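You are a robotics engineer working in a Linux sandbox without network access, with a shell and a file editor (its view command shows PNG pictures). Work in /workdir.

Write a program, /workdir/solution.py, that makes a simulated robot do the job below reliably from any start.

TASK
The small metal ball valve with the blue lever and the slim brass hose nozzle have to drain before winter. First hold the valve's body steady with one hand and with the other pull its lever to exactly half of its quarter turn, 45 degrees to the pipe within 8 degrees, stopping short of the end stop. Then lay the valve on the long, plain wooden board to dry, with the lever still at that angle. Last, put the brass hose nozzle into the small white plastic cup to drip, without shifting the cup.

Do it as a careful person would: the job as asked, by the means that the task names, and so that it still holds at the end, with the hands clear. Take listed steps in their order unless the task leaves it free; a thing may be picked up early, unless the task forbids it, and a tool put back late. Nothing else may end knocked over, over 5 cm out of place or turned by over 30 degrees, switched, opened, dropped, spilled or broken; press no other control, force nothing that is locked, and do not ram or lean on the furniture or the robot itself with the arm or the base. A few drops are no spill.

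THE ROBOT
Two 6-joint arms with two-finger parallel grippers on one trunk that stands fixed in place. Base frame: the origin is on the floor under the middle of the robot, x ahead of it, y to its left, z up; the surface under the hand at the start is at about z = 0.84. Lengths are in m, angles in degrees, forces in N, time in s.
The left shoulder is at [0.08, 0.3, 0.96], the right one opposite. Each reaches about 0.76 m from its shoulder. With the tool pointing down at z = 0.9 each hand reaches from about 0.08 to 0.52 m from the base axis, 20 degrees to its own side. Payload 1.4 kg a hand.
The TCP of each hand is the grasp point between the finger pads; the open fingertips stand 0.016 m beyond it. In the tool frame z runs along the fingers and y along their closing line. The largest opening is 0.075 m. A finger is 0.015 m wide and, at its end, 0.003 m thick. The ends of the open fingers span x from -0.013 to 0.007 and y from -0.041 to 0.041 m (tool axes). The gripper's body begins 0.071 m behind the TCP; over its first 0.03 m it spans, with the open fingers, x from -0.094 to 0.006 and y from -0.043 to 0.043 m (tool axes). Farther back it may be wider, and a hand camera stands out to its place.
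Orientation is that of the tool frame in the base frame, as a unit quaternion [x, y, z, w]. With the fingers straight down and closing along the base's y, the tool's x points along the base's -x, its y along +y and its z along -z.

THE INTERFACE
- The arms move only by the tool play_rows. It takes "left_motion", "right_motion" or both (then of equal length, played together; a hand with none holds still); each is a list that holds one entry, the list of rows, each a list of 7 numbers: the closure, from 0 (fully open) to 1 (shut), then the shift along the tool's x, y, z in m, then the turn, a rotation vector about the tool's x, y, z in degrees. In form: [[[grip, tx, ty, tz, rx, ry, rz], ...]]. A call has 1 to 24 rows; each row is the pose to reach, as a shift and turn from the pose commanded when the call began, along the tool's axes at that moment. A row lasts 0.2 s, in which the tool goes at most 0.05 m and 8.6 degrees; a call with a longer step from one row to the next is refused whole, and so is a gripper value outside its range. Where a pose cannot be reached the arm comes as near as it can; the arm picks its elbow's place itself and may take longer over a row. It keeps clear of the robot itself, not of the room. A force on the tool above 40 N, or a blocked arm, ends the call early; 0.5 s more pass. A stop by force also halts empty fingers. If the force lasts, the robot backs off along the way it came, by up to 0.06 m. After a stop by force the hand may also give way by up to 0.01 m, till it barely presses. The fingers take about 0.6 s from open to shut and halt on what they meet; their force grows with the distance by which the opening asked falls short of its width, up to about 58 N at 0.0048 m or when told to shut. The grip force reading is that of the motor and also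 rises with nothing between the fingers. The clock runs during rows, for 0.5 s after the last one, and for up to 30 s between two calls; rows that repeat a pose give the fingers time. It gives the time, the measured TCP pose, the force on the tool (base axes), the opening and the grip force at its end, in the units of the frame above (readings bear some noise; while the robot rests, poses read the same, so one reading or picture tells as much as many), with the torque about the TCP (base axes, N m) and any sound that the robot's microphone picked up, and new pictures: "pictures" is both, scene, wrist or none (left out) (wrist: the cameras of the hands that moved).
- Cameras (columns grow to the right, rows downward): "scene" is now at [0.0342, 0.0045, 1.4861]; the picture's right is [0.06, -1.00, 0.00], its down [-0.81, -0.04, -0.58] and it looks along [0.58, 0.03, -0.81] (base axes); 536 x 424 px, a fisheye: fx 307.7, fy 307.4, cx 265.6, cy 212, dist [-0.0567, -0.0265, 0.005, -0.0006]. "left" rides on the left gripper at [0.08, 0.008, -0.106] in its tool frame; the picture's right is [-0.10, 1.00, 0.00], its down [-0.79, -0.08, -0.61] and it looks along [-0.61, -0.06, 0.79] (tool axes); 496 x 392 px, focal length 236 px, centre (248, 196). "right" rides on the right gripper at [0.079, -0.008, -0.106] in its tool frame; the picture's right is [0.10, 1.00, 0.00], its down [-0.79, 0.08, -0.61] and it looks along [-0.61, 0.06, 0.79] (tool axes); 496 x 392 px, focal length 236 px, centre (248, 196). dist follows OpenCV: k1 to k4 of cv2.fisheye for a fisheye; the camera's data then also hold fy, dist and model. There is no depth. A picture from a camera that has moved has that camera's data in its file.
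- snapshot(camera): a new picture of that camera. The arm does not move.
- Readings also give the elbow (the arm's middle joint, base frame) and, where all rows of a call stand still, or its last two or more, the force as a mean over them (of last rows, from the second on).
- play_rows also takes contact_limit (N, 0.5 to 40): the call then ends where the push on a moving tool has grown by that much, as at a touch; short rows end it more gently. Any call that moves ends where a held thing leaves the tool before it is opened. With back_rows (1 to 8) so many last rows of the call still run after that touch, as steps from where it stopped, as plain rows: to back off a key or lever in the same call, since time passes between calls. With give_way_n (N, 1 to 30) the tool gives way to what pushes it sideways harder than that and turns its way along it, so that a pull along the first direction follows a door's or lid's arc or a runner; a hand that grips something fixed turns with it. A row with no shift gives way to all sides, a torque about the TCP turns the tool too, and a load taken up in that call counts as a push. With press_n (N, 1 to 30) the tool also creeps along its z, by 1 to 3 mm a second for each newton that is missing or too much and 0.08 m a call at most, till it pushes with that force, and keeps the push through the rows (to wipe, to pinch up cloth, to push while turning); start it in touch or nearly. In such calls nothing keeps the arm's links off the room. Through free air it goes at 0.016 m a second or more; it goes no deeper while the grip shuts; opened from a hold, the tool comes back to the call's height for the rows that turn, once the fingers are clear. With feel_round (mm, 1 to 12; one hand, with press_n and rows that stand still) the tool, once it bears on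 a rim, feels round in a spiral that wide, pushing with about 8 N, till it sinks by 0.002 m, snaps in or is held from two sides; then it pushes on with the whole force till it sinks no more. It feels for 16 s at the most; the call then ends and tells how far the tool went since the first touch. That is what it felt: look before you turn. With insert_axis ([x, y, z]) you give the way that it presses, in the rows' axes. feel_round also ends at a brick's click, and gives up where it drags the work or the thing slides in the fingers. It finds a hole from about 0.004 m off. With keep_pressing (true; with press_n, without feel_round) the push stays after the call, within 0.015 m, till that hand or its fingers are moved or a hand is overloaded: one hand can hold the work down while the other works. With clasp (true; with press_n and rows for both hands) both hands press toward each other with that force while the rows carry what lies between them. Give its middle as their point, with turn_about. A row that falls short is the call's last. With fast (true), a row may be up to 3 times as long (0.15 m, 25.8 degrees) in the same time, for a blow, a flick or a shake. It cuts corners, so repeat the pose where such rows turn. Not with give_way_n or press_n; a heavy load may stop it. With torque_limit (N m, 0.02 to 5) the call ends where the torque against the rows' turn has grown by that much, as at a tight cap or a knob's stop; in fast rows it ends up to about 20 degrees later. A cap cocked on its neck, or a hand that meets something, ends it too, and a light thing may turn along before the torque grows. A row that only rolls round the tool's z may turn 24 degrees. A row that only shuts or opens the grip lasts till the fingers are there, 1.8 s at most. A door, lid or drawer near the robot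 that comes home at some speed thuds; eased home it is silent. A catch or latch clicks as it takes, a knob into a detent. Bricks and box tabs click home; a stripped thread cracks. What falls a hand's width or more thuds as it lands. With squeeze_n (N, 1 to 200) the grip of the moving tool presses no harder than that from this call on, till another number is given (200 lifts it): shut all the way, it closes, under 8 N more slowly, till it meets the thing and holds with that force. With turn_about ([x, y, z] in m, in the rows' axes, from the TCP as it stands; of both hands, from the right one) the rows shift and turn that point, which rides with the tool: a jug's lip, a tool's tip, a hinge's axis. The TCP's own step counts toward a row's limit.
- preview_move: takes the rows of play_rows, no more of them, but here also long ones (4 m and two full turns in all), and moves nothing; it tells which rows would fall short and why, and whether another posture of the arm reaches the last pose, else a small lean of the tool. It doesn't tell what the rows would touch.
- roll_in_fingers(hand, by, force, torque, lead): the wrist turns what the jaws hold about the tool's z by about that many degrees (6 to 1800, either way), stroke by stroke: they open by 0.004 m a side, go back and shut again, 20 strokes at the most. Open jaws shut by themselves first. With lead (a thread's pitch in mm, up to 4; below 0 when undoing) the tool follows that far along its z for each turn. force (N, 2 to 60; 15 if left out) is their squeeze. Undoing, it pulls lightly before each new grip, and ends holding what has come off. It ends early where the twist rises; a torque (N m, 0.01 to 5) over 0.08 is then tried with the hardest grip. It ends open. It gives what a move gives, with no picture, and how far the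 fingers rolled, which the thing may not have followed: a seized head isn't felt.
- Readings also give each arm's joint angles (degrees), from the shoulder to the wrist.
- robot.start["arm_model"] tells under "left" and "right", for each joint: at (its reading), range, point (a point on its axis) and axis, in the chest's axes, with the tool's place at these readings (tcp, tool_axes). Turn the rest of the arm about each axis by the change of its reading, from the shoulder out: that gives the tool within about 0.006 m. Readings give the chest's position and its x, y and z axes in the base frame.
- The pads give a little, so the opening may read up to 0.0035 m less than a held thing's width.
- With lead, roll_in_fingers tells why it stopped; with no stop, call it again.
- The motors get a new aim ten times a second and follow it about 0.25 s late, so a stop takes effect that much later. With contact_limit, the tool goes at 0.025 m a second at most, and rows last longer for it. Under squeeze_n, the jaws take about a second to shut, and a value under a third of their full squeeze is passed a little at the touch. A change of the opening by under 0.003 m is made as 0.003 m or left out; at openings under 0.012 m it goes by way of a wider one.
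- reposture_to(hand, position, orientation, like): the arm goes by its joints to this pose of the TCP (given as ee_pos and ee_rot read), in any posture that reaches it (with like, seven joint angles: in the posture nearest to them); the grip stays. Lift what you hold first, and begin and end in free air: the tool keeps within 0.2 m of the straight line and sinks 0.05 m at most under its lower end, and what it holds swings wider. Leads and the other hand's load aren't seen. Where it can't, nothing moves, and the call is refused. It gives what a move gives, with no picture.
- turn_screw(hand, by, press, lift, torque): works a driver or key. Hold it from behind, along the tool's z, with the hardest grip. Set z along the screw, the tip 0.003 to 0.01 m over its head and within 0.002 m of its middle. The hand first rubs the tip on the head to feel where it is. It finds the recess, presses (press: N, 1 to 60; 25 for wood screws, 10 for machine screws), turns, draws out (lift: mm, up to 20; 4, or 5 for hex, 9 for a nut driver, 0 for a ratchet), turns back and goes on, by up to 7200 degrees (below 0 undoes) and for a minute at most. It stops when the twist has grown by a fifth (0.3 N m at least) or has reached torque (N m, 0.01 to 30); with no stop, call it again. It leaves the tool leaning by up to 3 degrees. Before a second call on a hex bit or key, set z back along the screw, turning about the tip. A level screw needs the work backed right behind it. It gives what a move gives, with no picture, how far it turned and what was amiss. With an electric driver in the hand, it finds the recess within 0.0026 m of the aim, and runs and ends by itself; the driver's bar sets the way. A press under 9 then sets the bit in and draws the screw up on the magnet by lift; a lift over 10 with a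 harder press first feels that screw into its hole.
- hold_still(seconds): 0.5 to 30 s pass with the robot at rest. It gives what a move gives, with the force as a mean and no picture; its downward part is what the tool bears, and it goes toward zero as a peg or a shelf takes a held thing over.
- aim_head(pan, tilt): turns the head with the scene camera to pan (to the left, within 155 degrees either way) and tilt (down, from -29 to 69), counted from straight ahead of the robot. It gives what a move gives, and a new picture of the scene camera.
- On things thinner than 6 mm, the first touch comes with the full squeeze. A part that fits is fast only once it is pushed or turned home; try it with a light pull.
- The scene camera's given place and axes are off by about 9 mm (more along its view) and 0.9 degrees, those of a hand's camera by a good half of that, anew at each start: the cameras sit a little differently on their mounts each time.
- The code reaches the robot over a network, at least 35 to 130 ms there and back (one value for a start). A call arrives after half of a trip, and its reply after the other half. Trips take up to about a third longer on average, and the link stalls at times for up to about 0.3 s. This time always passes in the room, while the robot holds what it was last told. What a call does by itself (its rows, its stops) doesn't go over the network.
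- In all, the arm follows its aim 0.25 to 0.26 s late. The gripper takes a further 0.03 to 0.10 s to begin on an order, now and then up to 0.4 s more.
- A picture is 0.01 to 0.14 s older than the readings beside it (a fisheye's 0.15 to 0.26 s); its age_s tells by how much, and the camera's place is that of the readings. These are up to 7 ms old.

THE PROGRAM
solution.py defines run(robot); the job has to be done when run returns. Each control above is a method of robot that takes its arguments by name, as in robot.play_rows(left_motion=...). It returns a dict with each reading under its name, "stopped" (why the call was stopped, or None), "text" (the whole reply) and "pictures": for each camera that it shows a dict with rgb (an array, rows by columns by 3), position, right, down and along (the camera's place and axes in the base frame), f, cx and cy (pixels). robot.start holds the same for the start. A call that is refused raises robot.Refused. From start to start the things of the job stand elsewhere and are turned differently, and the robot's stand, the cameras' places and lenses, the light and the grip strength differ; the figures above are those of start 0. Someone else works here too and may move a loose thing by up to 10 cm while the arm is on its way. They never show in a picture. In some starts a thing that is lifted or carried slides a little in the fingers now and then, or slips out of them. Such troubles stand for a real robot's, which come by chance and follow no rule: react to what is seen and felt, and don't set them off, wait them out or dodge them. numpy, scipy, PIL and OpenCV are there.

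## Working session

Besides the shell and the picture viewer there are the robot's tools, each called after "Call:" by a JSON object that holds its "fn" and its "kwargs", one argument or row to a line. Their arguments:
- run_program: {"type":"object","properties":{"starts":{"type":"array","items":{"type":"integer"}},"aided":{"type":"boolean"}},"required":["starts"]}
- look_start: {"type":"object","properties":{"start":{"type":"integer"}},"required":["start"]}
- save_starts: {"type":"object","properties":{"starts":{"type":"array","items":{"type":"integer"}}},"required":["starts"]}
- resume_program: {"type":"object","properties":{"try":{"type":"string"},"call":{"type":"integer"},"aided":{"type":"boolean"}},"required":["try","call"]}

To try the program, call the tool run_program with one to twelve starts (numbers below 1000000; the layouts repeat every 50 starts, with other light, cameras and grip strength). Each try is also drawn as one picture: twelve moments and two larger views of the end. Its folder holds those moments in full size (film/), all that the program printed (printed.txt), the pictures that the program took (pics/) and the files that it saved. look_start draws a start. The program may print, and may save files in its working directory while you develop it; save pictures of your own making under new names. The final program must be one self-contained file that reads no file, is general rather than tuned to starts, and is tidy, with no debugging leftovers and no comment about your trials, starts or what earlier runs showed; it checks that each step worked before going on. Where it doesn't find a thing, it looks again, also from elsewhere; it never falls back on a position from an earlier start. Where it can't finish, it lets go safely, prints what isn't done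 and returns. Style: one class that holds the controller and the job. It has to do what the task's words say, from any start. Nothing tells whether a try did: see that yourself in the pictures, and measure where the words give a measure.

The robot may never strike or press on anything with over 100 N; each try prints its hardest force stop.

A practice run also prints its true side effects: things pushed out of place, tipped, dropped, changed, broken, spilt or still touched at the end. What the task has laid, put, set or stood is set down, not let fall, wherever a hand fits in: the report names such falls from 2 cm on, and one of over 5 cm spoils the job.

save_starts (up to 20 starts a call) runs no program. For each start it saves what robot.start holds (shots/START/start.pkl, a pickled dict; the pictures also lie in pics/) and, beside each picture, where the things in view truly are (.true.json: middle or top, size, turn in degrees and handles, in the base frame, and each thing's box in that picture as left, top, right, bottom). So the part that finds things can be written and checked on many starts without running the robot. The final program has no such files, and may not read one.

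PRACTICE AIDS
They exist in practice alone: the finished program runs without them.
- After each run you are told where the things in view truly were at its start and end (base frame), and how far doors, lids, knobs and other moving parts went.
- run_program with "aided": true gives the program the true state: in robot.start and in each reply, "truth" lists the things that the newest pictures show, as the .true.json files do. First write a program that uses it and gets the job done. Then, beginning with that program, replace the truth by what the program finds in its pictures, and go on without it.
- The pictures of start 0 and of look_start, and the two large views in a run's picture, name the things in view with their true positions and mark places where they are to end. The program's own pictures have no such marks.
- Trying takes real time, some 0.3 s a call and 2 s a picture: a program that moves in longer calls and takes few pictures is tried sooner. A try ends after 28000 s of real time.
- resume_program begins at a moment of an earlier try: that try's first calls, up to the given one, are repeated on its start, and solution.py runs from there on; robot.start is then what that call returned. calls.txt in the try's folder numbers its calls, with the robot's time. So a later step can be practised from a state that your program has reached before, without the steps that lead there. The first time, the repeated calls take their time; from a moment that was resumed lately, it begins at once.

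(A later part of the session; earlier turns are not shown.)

```bash
cd /workdir && cat src/e_job.py
```

```text
# ---------------------------------------------------------------- the job

LEVER_GOAL = 45
PINCH = shift(0.032, 0, 0.06) @ tool(0, -64)       # the hand on the lever, in the lever's frame
SWEEP = np.array([*turn("z", (10, -25, -63)) @ PINCH, *turn("z", (0, -LEVER_GOAL)) @ PINCH @ shift(z=-0.065)])
SURE = {"valve": 0.36, "board": 0.42, "nozzle": 0.32, "cup": 0.46}
DETOUR = 3.0                                       # cost of setting a thing down to take it anew
HOPELESS = 30.0


class Job:
    """Controller and job. A step that goes wrong raises RuntimeError and is tried again."""

    def __init__(self, robot):
        self.robot, self.reading = robot, robot.start
        self.closure = dict.fromkeys(SIDE, 0.0)
        self.mount = {hand: inv(self.pose(hand)) @ camera_pose(robot.start["pictures"][hand]) for hand in SIDE}
        self.mount_error = dict.fromkeys(SIDE, np.zeros(3))
        self.head_error = np.zeros(3)                  # how far the head camera misplaces things
        self.first_overview = self.overview = None     # the head camera's pictures of the table
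        self.things = {}                               # name -> pose of what stands free
        self.load = None                               # the grasp by which a thing is held
        self.failed_grasps = []
        self.false_leads = {name: [] for name in SURE}
        self.entry_costs = {}
        self.detour = DETOUR
        self.lever = 0

    # ------------------------------------------------------------ moving

    def pose(self, hand):
        axes = Rotation.from_quat(self.reading[hand + "_ee_rot"]).as_matrix()
        return frame(self.reading[hand + "_ee_pos"], axes)

    def width(self, hand):
        return self.reading[hand + "_gripper_width"]

    def holds(self, hand):
        return self.load is not None and self.load.hand == hand

    def gap(self, hand, goal):
        """How far the hand is from a pose; 3 degrees count as a centimetre."""
        miss = inv(self.pose(hand)) @ goal
        return max(norm(miss[:3, 3]), norm(rotation_vector(miss)) / 300)

    def note(self, reading):
        self.reading = reading
        if self.load and self.width(self.load.hand) < self.load.width - 0.005:
            raise RuntimeError(f"the {self.load.name} slipped")
        if reading["stopped"]:
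            raise RuntimeError(f"a move was stopped: {reading['stopped']}")

    def play(self, hand, path, **options):
        """Plays one row for each pose. Rows count from the measured pose, which makes up for the sag."""
        origin = self.pose(hand)
        for first in range(0, len(path), 24):
            steps = inv(origin) @ path[first:first + 24]
            rows = [[self.closure[hand], *step[:3, 3].tolist(), *rotation_vector(step).tolist()] for step in steps]
            self.note(self.robot.play_rows(**{hand + "_motion": [rows]}, **options))
            origin = origin @ steps[-1]
            if "out of reach" in self.reading["text"] or self.gap(hand, origin) > 0.04:
                return

    def reposture(self, hand, goal):
        """Goes to a near pose by the joints, into the posture that the plans reckon with."""
        azimuth, lift, elbow, nod, swing, roll = joints_for(hand, goal)[0].tolist()
        side = SIDE[hand]
        self.note(self.robot.reposture_to(hand=hand, position=goal[:3, 3].tolist(),
                                          orientation=Rotation.from_matrix(goal[:3, :3]).as_quat().tolist(),
                                          like=[-side * azimuth, lift, 0, elbow, nod, 90 + side * swing, -side * roll]))

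    def glide(self, hand, goal, step=0.015):
        """Moves in a straight line, more slowly where the joints have far to go."""
        start = self.pose(hand)
        change = inv(start) @ goal
        place, rotation = change[:3, 3], rotation_vector(change)
        swing = np.ptp(joints_for(hand, np.array([start, goal]))[0][:, :3], axis=0).max()
        count = int(max(norm(place) / step, norm(rotation) / 5, swing / 3)) + 1
        self.play(hand, np.array([start @ from_vectors(place * k, rotation * k)
                                  for k in np.arange(1, count + 1) / count]))

    def settle(self, hand, goal, within=0.002):
        """Glides to a pose and works off what the joints' friction leaves over, asking less as it goes on.

        It gives up where something is in the way.
        """
        push = np.zeros(3)
        for leniency in (1, 1, 1, 1.3, 1.7, 2, 2.5, 3):
            miss = inv(self.pose(hand)) @ goal
            square = norm(rotation_vector(miss)) < 2.5 * leniency
            if square and norm(miss[:3, 3]) < within * leniency:
                return
            self.glide(hand, self.pose(hand) @ frame(miss[:3, 3]) if square else goal)
            push += (goal - self.pose(hand))[:3, 3]
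            if norm(push) > 0.045 or self.reading[hand + "_wrist_force"] @ push < -25 * norm(push):
                return

    def route(self, hand, goal):
        """Poses on the way to a goal, by the joints, over the lowest arch that keeps clear of everything."""
        start, routes = self.pose(hand), []
        for rise in (0, 0.03, 0.06, 0.1, 0.14):
            top = min(start[2, 3], goal[2, 3]) + rise
            corners = [eased(hand, shift(z=top - end[2, 3]) @ end) for end in (start, goal) if top > end[2, 3] + 0.01]
            angles = joints_for(hand, np.array([start, *corners, goal]))[0]
            path = poses_for(hand, np.vstack([np.linspace(a, b, 80) for a, b in zip(angles, angles[1:])]))
            gone = norm(path[::4, :3, 3] - start[:3, 3], axis=1)
            left = norm(path[::4, :3, 3] - goal[:3, 3], axis=1)
            gaps = self.clearance(hand, path[::4], self.width(hand))
            wanted = np.minimum(gaps[0] + gone / 2, gaps[-1] + left / 2).clip(None, 0.035)
            routes.append(((wanted - gaps).max() + rise / 20, path))
        path = min(routes, key=lambda route: route[0])[1]
        steps = inv(path[:-1]) @ path[1:]
        turns = np.degrees(Rotation.from_matrix(steps[:, :3, :3]).magnitude())
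        pace = 0.022 if self.holds(hand) else 0.032
        rows = np.r_[0, np.cumsum(np.maximum(norm(steps[:, :3, 3], axis=1) / pace, turns / 5.5))]
        shares = np.linspace(0, 1, int(rows[-1] * 1.1) + 4)[1:]
        shares -= np.sin(2 * np.pi * shares) / 25
        return path[np.interp(shares * rows[-1], rows, np.arange(len(path))).round().astype(int)]

    def travel(self, hand, goal):
        """Goes to a pose; where the arm cannot follow the route, it takes a new posture and goes on."""
        for _ in range(3):
            self.play(hand, self.route(hand, goal))
            if self.gap(hand, goal) > 0.03:
                self.reposture(hand, eased(hand, shift(z=0.01) @ self.pose(hand)))
            if self.gap(hand, goal) < 0.03:
                return
        raise RuntimeError(f"the {hand} arm does not get where it should")

    def grip(self, hand, opening, **options):
        self.closure[hand] = float(np.clip(1 - opening / WIDEST, 0, 1))
        with suppress(RuntimeError):  # the next move tells if anything is amiss
            self.play(hand, np.array([self.pose(hand)] * 4), **options)

    def park(self, hand):
        """Takes the hand out of the head camera's view; a load stays above the place it came from."""
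        home = shift(0.33, 0.36 * SIDE[hand], 1.03) @ tool(0, 10)
        if self.holds(hand):
            home = eased(hand, shift(z=0.08) @ self.load.origin)
        if self.gap(hand, home) > 0.03:
            self.travel(hand, home)

    def lower(self, goal):
        """Lowers the load until something bears it. Returns whether that is about at the hand's goal.

        The joints' friction also halts the hand, so the higher it halts, the longer it is pushed on.
        """
        hand, lag = self.load.hand, 0.0
        height = self.pose(hand)[2, 3] - goal[2, 3]
        while lag < np.clip(0.0095 + 1.5 * height, 0.002, 0.02) and height > -0.035:
            step = np.clip(height / 2, 0.005, 0.012)
            aside = (goal - self.pose(hand))[:2, 3] * (height > 0.008 and not lag)  # no steering once it may touch
            self.glide(hand, shift(*aside, -step) @ self.pose(hand), step=0.004)
            sunk = height - (self.pose(hand)[2, 3] - goal[2, 3])
            height, lag = height - sunk, lag + step - sunk if sunk < 0.6 * step else 0.0
        self.glide(hand, shift(z=0.7 * lag) @ self.pose(hand))  # takes the push off again
        return -0.035 < height < 0.018

    # ------------------------------------------------------------ seeing

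    def model(self, name):
        return shape(name, self.lever if name == "valve" else 0)

    def middle(self, name, pose):
        return apply(pose, self.model(name)["middle"])

    def look(self, camera, subject=None):
        """A new picture, with the hands blanked out, and their load unless it is the subject."""
        picture = prepare(self.robot.snapshot(camera=camera)["pictures"][camera])
        if camera in SIDE:
            picture["tool"] = picture["pose"] @ inv(self.mount[camera])
            picture["pose"] = picture["tool"] @ frame(self.mount_error[camera]) @ self.mount[camera]
            front = np.array([[7, 0, 15], [7, 2, 15], [7, 0, -70], [7, 30, -70]]) / 1000
            front[:, 1] += self.width(camera) / 2
            covers = [apply(picture["tool"], front * [1, side, 1]) for side in (-1, 1)]
        else:
            picture["pose"][:3, 3] -= self.head_error
            covers = [apply(self.pose(hand), part) for hand in SIDE for part in hand_parts(self.width(hand))]
        if self.load and self.load.name != subject:
            covers.append(apply(self.pose(self.load.hand) @ self.load.hold, self.model(self.load.name)["corners"]))
        for cover in covers:
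            pixels = project(picture, apply(inv(picture["pose"]), cover)).round().astype(np.int32)
            cv2.fillConvexPoly(picture["free"], cv2.convexHull(pixels), 0)
        return picture

    def calibrate(self):
        """Finds each hand camera's true place from where it sees the fingertips, in two pictures that agree."""
        for hand, side in SIDE.items():
            offsets, self.closure[hand] = [], 0.0
            for y, heading, tilt in ((0.22, 20, 10), (0.17, 25, 12), (0.25, 0, 15), (0.12, 30, 15), (0.2, 0, 35)):
                self.travel(hand, shift(0.4, y * side, 1.01) @ tool(-heading * side, tilt))
                offset = camera_offset(self.look(hand), self.mount[hand])
                if offset is None:
                    continue
                offsets.append(offset)
                agreeing = [other for other in offsets if norm(other - offset) < 0.0015]
                self.mount_error[hand] = np.median(agreeing if len(agreeing) > 1 else offsets, axis=0)
                if len(agreeing) > 1:
                    break
            self.park(hand)

    def support(self, name, x, y):
        """Height of what bears a thing at this place."""
        if name not in ("valve", "nozzle") or "board" not in self.things:
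            return TABLE + 0 * x
        inside = distance_to("board", self.things["board"], shift(x, y, TABLE + 0.01)[..., :3, 3]) < 0
        return np.where(inside, BOARD_TOP, TABLE)

    def rests(self, name, upset=False):
        """The ways in which a thing may rest at the origin: upright, or upset."""
        if upset:
            return [turn("z", yaw) @ way for way in fallen(name, self.lever) for yaw in range(0, 360, 15)]
        return list(turn("z", {"valve": range(0, 360, 15), "board": range(0, 180, 6)}.get(name, [0])))

    def grounded(self, name, seen):
        """The pose at rest that comes nearest to one that was seen."""
        way = max([np.eye(4), *fallen(name, self.lever)], key=lambda way: way[2, :3] @ seen[2, :3])
        axis = 2 if name == "nozzle" and way[2, 2] < 0.5 else 0
        pose = turn("z", bearing(seen[:3, axis])) @ way
        place = self.middle(name, seen)
        return shift(*(place - self.middle(name, pose))[:2], self.support(name, *place[:2])) @ pose

    def overviews(self):
        """Pictures of the table from the head, aimed straight ahead and then elsewhere."""
        for hand in SIDE:
            self.park(hand)
        self.note(self.robot.aim_head(pan=0, tilt=42))
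        self.overview = self.look("scene")
        self.first_overview = self.first_overview or self.overview
        yield self.overview
        for side in SIDE.values():
            self.note(self.robot.aim_head(pan=14 * side, tilt=36 - 6 * side))
            yield self.look("scene")

    def spot(self, picture, name):
        """Best match and pose of a thing anywhere in a picture of the head's."""
        model, leads, known = self.model(name), self.false_leads[name], self.things.get(name)
        score, pose = search_table(discounted(picture, name, leads), model, self.rests(name), self.support)
        rival, other = 0.0, None
        if name in ("board", "cup"):
            if known is not None:  # they do not get far
                rival, other = search(picture, model, known @ turn("z", range(-30, 31, 6)), 0.1, FLAT)
                rival *= 1.3
        elif picture is self.overview and score < 1.3 * SURE[name]:  # what is upset shows as a change
            altered = discounted(only_changes(picture, self.first_overview), name, leads)
            rival, other = search_table(altered, model, self.rests(name, upset=True), self.support)
            rival *= 0.9
        return (rival, other) if rival > score else (score, pose)

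    def inspect(self, name, former):
        """Whether a hand's camera finds a thing: where the head saw it, where it was, or behind the cup."""
        places = [self.middle(name, pose) for pose in (self.things[name], former) if pose is not None]
        if name in ("valve", "nozzle") and "cup" in self.things:
            places.append(self.things["cup"][:3, 3] * [1.1, 1.1, 1] + [0, 0, 0.015])
        places = [place for k, place in enumerate(places) if all(norm(place - other) > 0.04 for other in places[:k])]
        best = 0.35
        for views in zip(*(self.choose_views(name, place) for place in places)):
            for place, (hand, pose) in zip(places, views):
                self.closure[hand] = 0.0
                self.travel(hand, pose)
                score, seen = self.seek(self.look(hand), name, place, 0.065)
                self.park(hand)
                if score > best:
                    best, self.things[name] = score, self.grounded(name, seen)
                if score > 0.44:
                    return True
        if best == 0.35:
            self.false_leads[name].append(places[0])
        return best > 0.35

    def survey(self, *names):
        """Finds things on the table. What the head is not sure of, or sees upset, a hand looks at."""
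        self.entry_costs.clear()
        former = dict(self.things)
        belief = {name: 0.0 for name in names if not self.load or name != self.load.name}
        for picture in self.overviews():
< truncated lines 279-596 >
            cost = self.burden("right", moves, 0.045, skip=("board",)) + 0.3 * np.sin(np.radians(yaw)) ** 2
            self.things["valve"] = rests[cost.argmin()]
            self.entry_costs.clear()
            later = min(self.choose_grasp("nozzle", self.things["nozzle"]).cost, 10)
            options.append((cost.min() + later + 6 * abs(along), self.things.pop("valve")))
        return min(options, key=lambda option: option[0])[1]

    # ------------------------------------------------------------ taking and setting down

    def check_hold(self):
        """Measures how the load sits in the fingers, in which it may have sagged or slid."""
        load = self.load
        if load.name == "valve" and load.rest[2, 2] < 0.99:  # lying on its side, it is hidden by a finger
            return
        picture = self.look(load.hand, load.name)
        pivots = range(-8, 33, 8) if load.name == "valve" else range(-16, 17, 8)
        guesses = picture["tool"] @ turn("y", pivots) @ load.hold
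        seen = self.sight(picture, load.name, guesses, 0.008, (0.003, 0.003, 0.005, 4, 4, 4), least=0.15)
        load.hold = inv(picture["tool"]) @ seen

    def put(self, rests):
        """The hand's poses that bring the load to rest; a valve that has sagged much stays askew."""
        load = self.load
        hands = shift(z=load.level) @ rests @ inv(load.hold)
        if load.name != "valve":
            return hands
        askew, corners = steepened(hands, 54), apply(load.hold, self.model("valve")["corners"])
        return shift(z=apply(hands, corners)[..., 2].min(-1) - apply(askew, corners)[..., 2].min(-1)) @ askew

    def nudge(self, path):
        """Turns the valve on the table by pushing one of its ends with the shut fingers."""
        self.closure["right"] = 1.0
        self.travel("right", shift(z=0.06) @ self.things["valve"] @ path[0])
        valve = self.sight(self.look("right"), "valve", self.things["valve"], 0.03)
        self.settle("right", valve @ path[0], 0.004)
        valve = self.sight(self.look("right"), "valve", valve, least=0.18)  # the fingers hide much of it
        self.settle("right", valve @ path[0], 0.003)
        self.glide("right", valve @ path[1], step=0.004)
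        self.glide("right", shift(z=0.01) @ valve @ path[0])
        self.glide("right", shift(z=0.06) @ self.pose("right"))

    def take(self, grasp, seen):
        """Closes in on a thing by sight, grips it and lifts it."""
        name, hand = grasp.name, grasp.hand
        self.failed_grasps.append((hand, self.things[name] @ grasp.pose))
        self.closure[hand] = 1 - grasp.opening / WIDEST
        self.travel(hand, standoff(seen @ grasp.pose, 0.05))
        for back, reach, spread in ((0.025, 0.025, LOOSE), (0, 0.02, NEAR), (0, 0.012, NEAR)):
            seen = self.sight(self.look(hand), name, seen, reach, spread, least=0.31)
            self.relocate(name, seen)
            self.settle(hand, seen @ grasp.pose @ shift(z=-back), 0.003)
        if self.gap(hand, seen @ grasp.pose) > 0.025 or norm((self.pose(hand) - seen @ grasp.pose)[:3, 3]) > 0.01:
            raise RuntimeError(f"the hand does not get to the {name}")
        if name == "nozzle" and seen[2, 2] < 0.5:  # the fingertips have to get below its middle
            self.glide(hand, shift(z=-0.006) @ self.pose(hand))
        for squeeze in (6, 200):  # gently at first, so that nothing is flicked away
            self.grip(hand, 0, squeeze_n=squeeze)
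        if not 0.011 < self.width(hand) < 0.031:
            raise RuntimeError(f"the fingers missed the {name}")
        self.failed_grasps.clear()
        self.load = grasp
        grasp.origin, grasp.width, grasp.loose, grasp.skew = self.pose(hand), self.width(hand), False, np.eye(4)
        grasp.level = self.middle(name, seen)[2] - self.middle(name, self.things.pop(name))[2]
        self.glide(hand, shift(z=0.05) @ self.pose(hand), step=0.008)
        self.check_hold()
        if name == "nozzle" and grasp.direct:
            grasp.direct = self.choose_entry(hand, grasp.hold)[0] < self.detour

    def approach(self, name):
        """Brings a hand near a thing, choosing anew by what it sees there. Returns the grasp and the sight."""
        seen = self.things[name]
        grasp = self.choose_grasp(name, seen)
        for _ in range(3):
            if grasp.cost > HOPELESS:
                break
            hand, goal, self.closure[grasp.hand] = grasp.hand, self.things[name] @ grasp.pose, 0.0
            self.failed_grasps.append((hand, goal))
            self.travel(hand, eased(hand, standoff(goal, 0.085)))
            seen = self.find(hand, name)
            self.failed_grasps.pop()
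            self.relocate(name, seen)
            grasp = self.choose_grasp(name, self.things[name], **{hand: seen})
            if grasp.hand != hand:
                self.park(hand)
                seen = self.things[name]
            elif norm(rotation_vector(inv(goal) @ self.things[name] @ grasp.pose)) < 30:
                break
        return grasp, seen

    def pick(self, name):
        """Takes a thing up, or only turns it where that makes for a much better grasp."""
        grasp, seen = self.approach(name)
        if name == "valve" and grasp.cost > DETOUR + 1.5 and self.things[name][2, 2] > 0.5:
            cost, path = self.choose_nudge()
            if cost < grasp.cost:
                return self.nudge(path)
        if grasp.cost > HOPELESS:
            raise RuntimeError(f"the {name} is out of reach")
        self.take(grasp, seen)

    def fetch(self, name):
        """Gets a thing into a grasp that suits the job, setting it down on the way if need be."""
        self.detour = DETOUR
        for _ in range(5):
            if not self.load:
                self.pick(name)
            if self.load and self.load.direct:
                return
            if self.load:
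                self.detour += DETOUR
                spot = self.choose_spot()
                self.carry(spot)
                self.set_down(spot)
            self.survey(name)
        raise RuntimeError(f"no good grasp of the {name} was found")

    def carry(self, rest):
        """Brings the load a little above a pose."""
        self.travel(self.load.hand, shift(z=0.045) @ self.put(rest))
        self.check_hold()
        self.settle(self.load.hand, shift(z=0.03) @ self.put(rest), 0.006)

    def set_down(self, rest):
        load = self.load
        if not self.lower(self.put(rest)):
            raise RuntimeError(f"the {load.name} does not come to rest")
        self.things[load.name] = self.pose(load.hand) @ load.hold
        self.let_go(load.hand, 0.024)

    def let_go(self, hand, wider, back=0.05):
        """Opens the fingers, at first just enough for a load to settle between them, and withdraws."""
        width = self.width(hand)
        if self.holds(hand):
            self.load = None
            self.grip(hand, width + 0.005)
        self.grip(hand, width + wider)
        force = np.array(self.reading[hand + "_wrist_force"])
        if norm(force) > 12:  # gives way first, so as not to drag along what it bears on
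            self.glide(hand, frame(force / 1000) @ self.pose(hand))
        self.glide(hand, eased(hand, shift(z=0.03) @ self.pose(hand) @ shift(z=-back)), step=0.01)

    def recover(self, keep):
        """After a mishap: frees the hands, except (with keep) one that still holds its load well."""
        self.reading, load = self.robot.hold_still(seconds=0.5), self.load
        if load:
            width, load.width = load.width, self.width(load.hand)
            if load.width < 0.005:
                self.things[load.name], self.load = self.grounded(load.name, self.pose(load.hand) @ load.hold), None
        for hand in SIDE:
            if not self.holds(hand):
                if self.pose(hand)[2, 3] < 1.0 or self.width(hand) < 0.03:
                    self.let_go(hand, max(0, 0.04 - self.width(hand)))
                self.park(hand)
        if not self.load:
            return
        hand, pose = load.hand, self.pose(load.hand)
        load.loose |= load.width < width - 0.003  # it hangs by a thinner part
        if not load.loose:
            self.settle(hand, eased(hand, shift(z=max(0.03, 1 - pose[2, 3])) @ pose), 0.008)
        if load.loose or not keep:
            if self.pose(hand)[2, 3] > load.origin[2, 3] + 0.06:
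                self.travel(hand, shift(z=0.05) @ load.origin)
            self.lower(frame([*self.pose(hand)[:2, 3], load.origin[2, 3] + 0.015 * load.loose]))
            self.things[load.name] = self.grounded(load.name, self.pose(hand) @ load.hold)
            self.let_go(hand, 0.024)

    # ------------------------------------------------------------ the lever

    def read_lever(self, valve):
        """Measures the lever from two sides. Returns the valve's pose."""
        hold, angles = self.load.hold, []
        guesses = shift(z=(-0.024, 0, 0.024))[:, None] @ valve @ inv(hold) @ turn("y", (-8, 0, 10, 20)) @ hold
        for side in (25, 0):
            self.settle("left", valve @ turn("z", -side) @ PINCH @ shift(z=-0.06), 0.008)
            picture = self.look("left", "valve")
            pose = inv(picture["pose"]) @ self.sight(picture, "valve", guesses, 0.03, least=0.3)
            score, angle, pose = fit_lever(picture, pose)
            if score < 0.45:
                raise RuntimeError("the lever does not show clearly")
            guesses = valve = picture["pose"] @ pose
            angles.append(angle)
            self.lever = round(np.mean(angles))
        return valve

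    def present_valve(self):
        """Holds the valve where the left hand can swing the lever, allowing for how it is seen to sit."""
        hold, self.closure["left"] = self.load.hold, 1 - 0.04 / WIDEST
        for bearable in (0.7, 1.5, 3):
            planned = self.choose_posture(hold)
            self.travel("right", planned @ inv(hold))
            self.settle("right", planned @ inv(hold), 0.006)
            self.travel("left", planned @ turn("z", -25) @ PINCH @ shift(z=-0.1))
            valve = self.read_lever(planned)
            if self.burden("left", (valve @ SWEEP)[None], 0.04)[0] < bearable:
                return valve
            hold = inv(self.pose("right")) @ valve
            self.glide("left", eased("left", self.pose("left") @ shift(z=-0.08)))
        raise RuntimeError("the left hand cannot follow the lever")

    def pull_lever(self, valve, lift, slack):
        """Pinches the lever, swings it about the stem to the goal, and lets go of it."""
        pinch = turn("z", -self.lever) @ shift(z=lift) @ PINCH
        self.settle("left", valve @ pinch @ shift(z=-0.055), 0.006)
        for back in (0.025, 0):
            self.settle("left", valve @ pinch @ shift(z=-back))
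            valve = self.sight(self.look("left", "valve"), "valve", valve)
        self.settle("left", valve @ pinch)
        self.grip("left", 0)
        if 0.011 < self.width("left") < 0.017:
            way = LEVER_GOAL - self.lever
            end = way + slack * np.sign(way)
            angles = np.r_[np.linspace(0, end, int(abs(end) / 3) + 2)[1:], end, np.linspace(end, way, 3)]
            self.play("left", valve @ turn("z", -angles) @ inv(valve) @ self.pose("left"))
            self.lever = LEVER_GOAL
        self.grip("left", 0.034)
        self.glide("left", self.pose("left") @ shift(z=-0.055))
        return valve

    def set_lever(self):
        valve, slack = self.present_valve(), 3
        if self.lever <= 4:  # it rests against its stop
            self.lever = 0
        for lift in (0, -0.003, 0.003, -0.005, 0.005):
            wanted = LEVER_GOAL - self.lever
            if abs(wanted) <= 3:
                break
            valve = self.read_lever(self.pull_lever(valve, lift, slack))
            if abs(LEVER_GOAL - self.lever - wanted) > 1 or abs(wanted) < 10:
                slack = np.clip(slack + (LEVER_GOAL - self.lever) * np.sign(wanted), 1, slack + 4)
        if abs(self.lever - LEVER_GOAL) > 4:
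            raise RuntimeError("the lever does not come to its angle")
        self.glide("left", self.pose("left") @ shift(z=-0.04))
        self.park("left")

    # ------------------------------------------------------------ the steps

    def lay_valve(self):
        rest = self.choose_rest()
        self.carry(rest)
        self.set_down(rest)
        self.survey("board", "valve")
        ends = apply(self.things["valve"], block((-0.03, 0.03), (0,), (0.017,))) * [1, 1, 0] + [0, 0, TABLE]
        if any(self.support("valve", *ends[:, :2].T) < BOARD_TOP):
            raise RuntimeError("the valve is not on the board")

    def drain_valve(self):
        self.survey("board", "valve", "nozzle", "cup")
        self.fetch("valve")
        self.set_lever()
        self.lay_valve()

    def stand_nozzle(self):
        hand, cup = self.load.hand, self.find_cup()
        self.check_hold()
        _, above, inside = self.choose_entry(hand, self.load.skew @ self.load.hold)
        self.settle(hand, cup @ frame([0, 0, 0.012] - above[:3, 2] * [0.055, 0.055, 0]) @ above, 0.008)
        trust, seen = self.sight_cup(cup, 0.015)
        cup = cup + trust * (seen - cup)
        self.settle(hand, shift(z=0.005) @ cup @ above, 0.004)
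        self.confirm_cup()
        halfway = shift(z=0.04) @ cup @ inside
        self.settle(hand, halfway, 0.004)
        if norm((self.pose(hand) - halfway)[:3, 3]) > 0.014 or not self.lower(shift(z=0.003) @ cup @ inside):
            raise RuntimeError("the nozzle does not go into the cup")
        self.things["nozzle"] = self.pose(hand) @ self.load.hold
        self.let_go(hand, 0.009, back=0)

    def drain_nozzle(self):
        if not self.load and self.nozzle_in_cup():
            return
        self.survey("nozzle", "cup")
        self.fetch("nozzle")
        self.stand_nozzle()
        if not self.nozzle_in_cup():
            raise RuntimeError("the nozzle is not in the cup")

    def attempt(self, step):
        """Tries a step until it works. Returns what went wrong if it never does."""
        for number in range(8):
            try:
                return step()
            except (RuntimeError, self.robot.Refused) as error:
                trouble = error
            for _ in range(3):
                with suppress(RuntimeError, self.robot.Refused):
                    self.recover(keep=number % 2 == 0)
                    break
        return trouble

    def run(self):
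        steps = {"checking the cameras": self.calibrate,
                 "setting the lever and laying the valve on the board": self.drain_valve,
                 "putting the nozzle into the cup": self.drain_nozzle}
        for number, step in enumerate(steps.values()):
            trouble = self.attempt(step)
            if trouble:
                print(f"Not done: {'; '.join(list(steps)[number:])} ({trouble}).")
                return
        print("Done.")


def run(robot):
    Job(robot).run()
```

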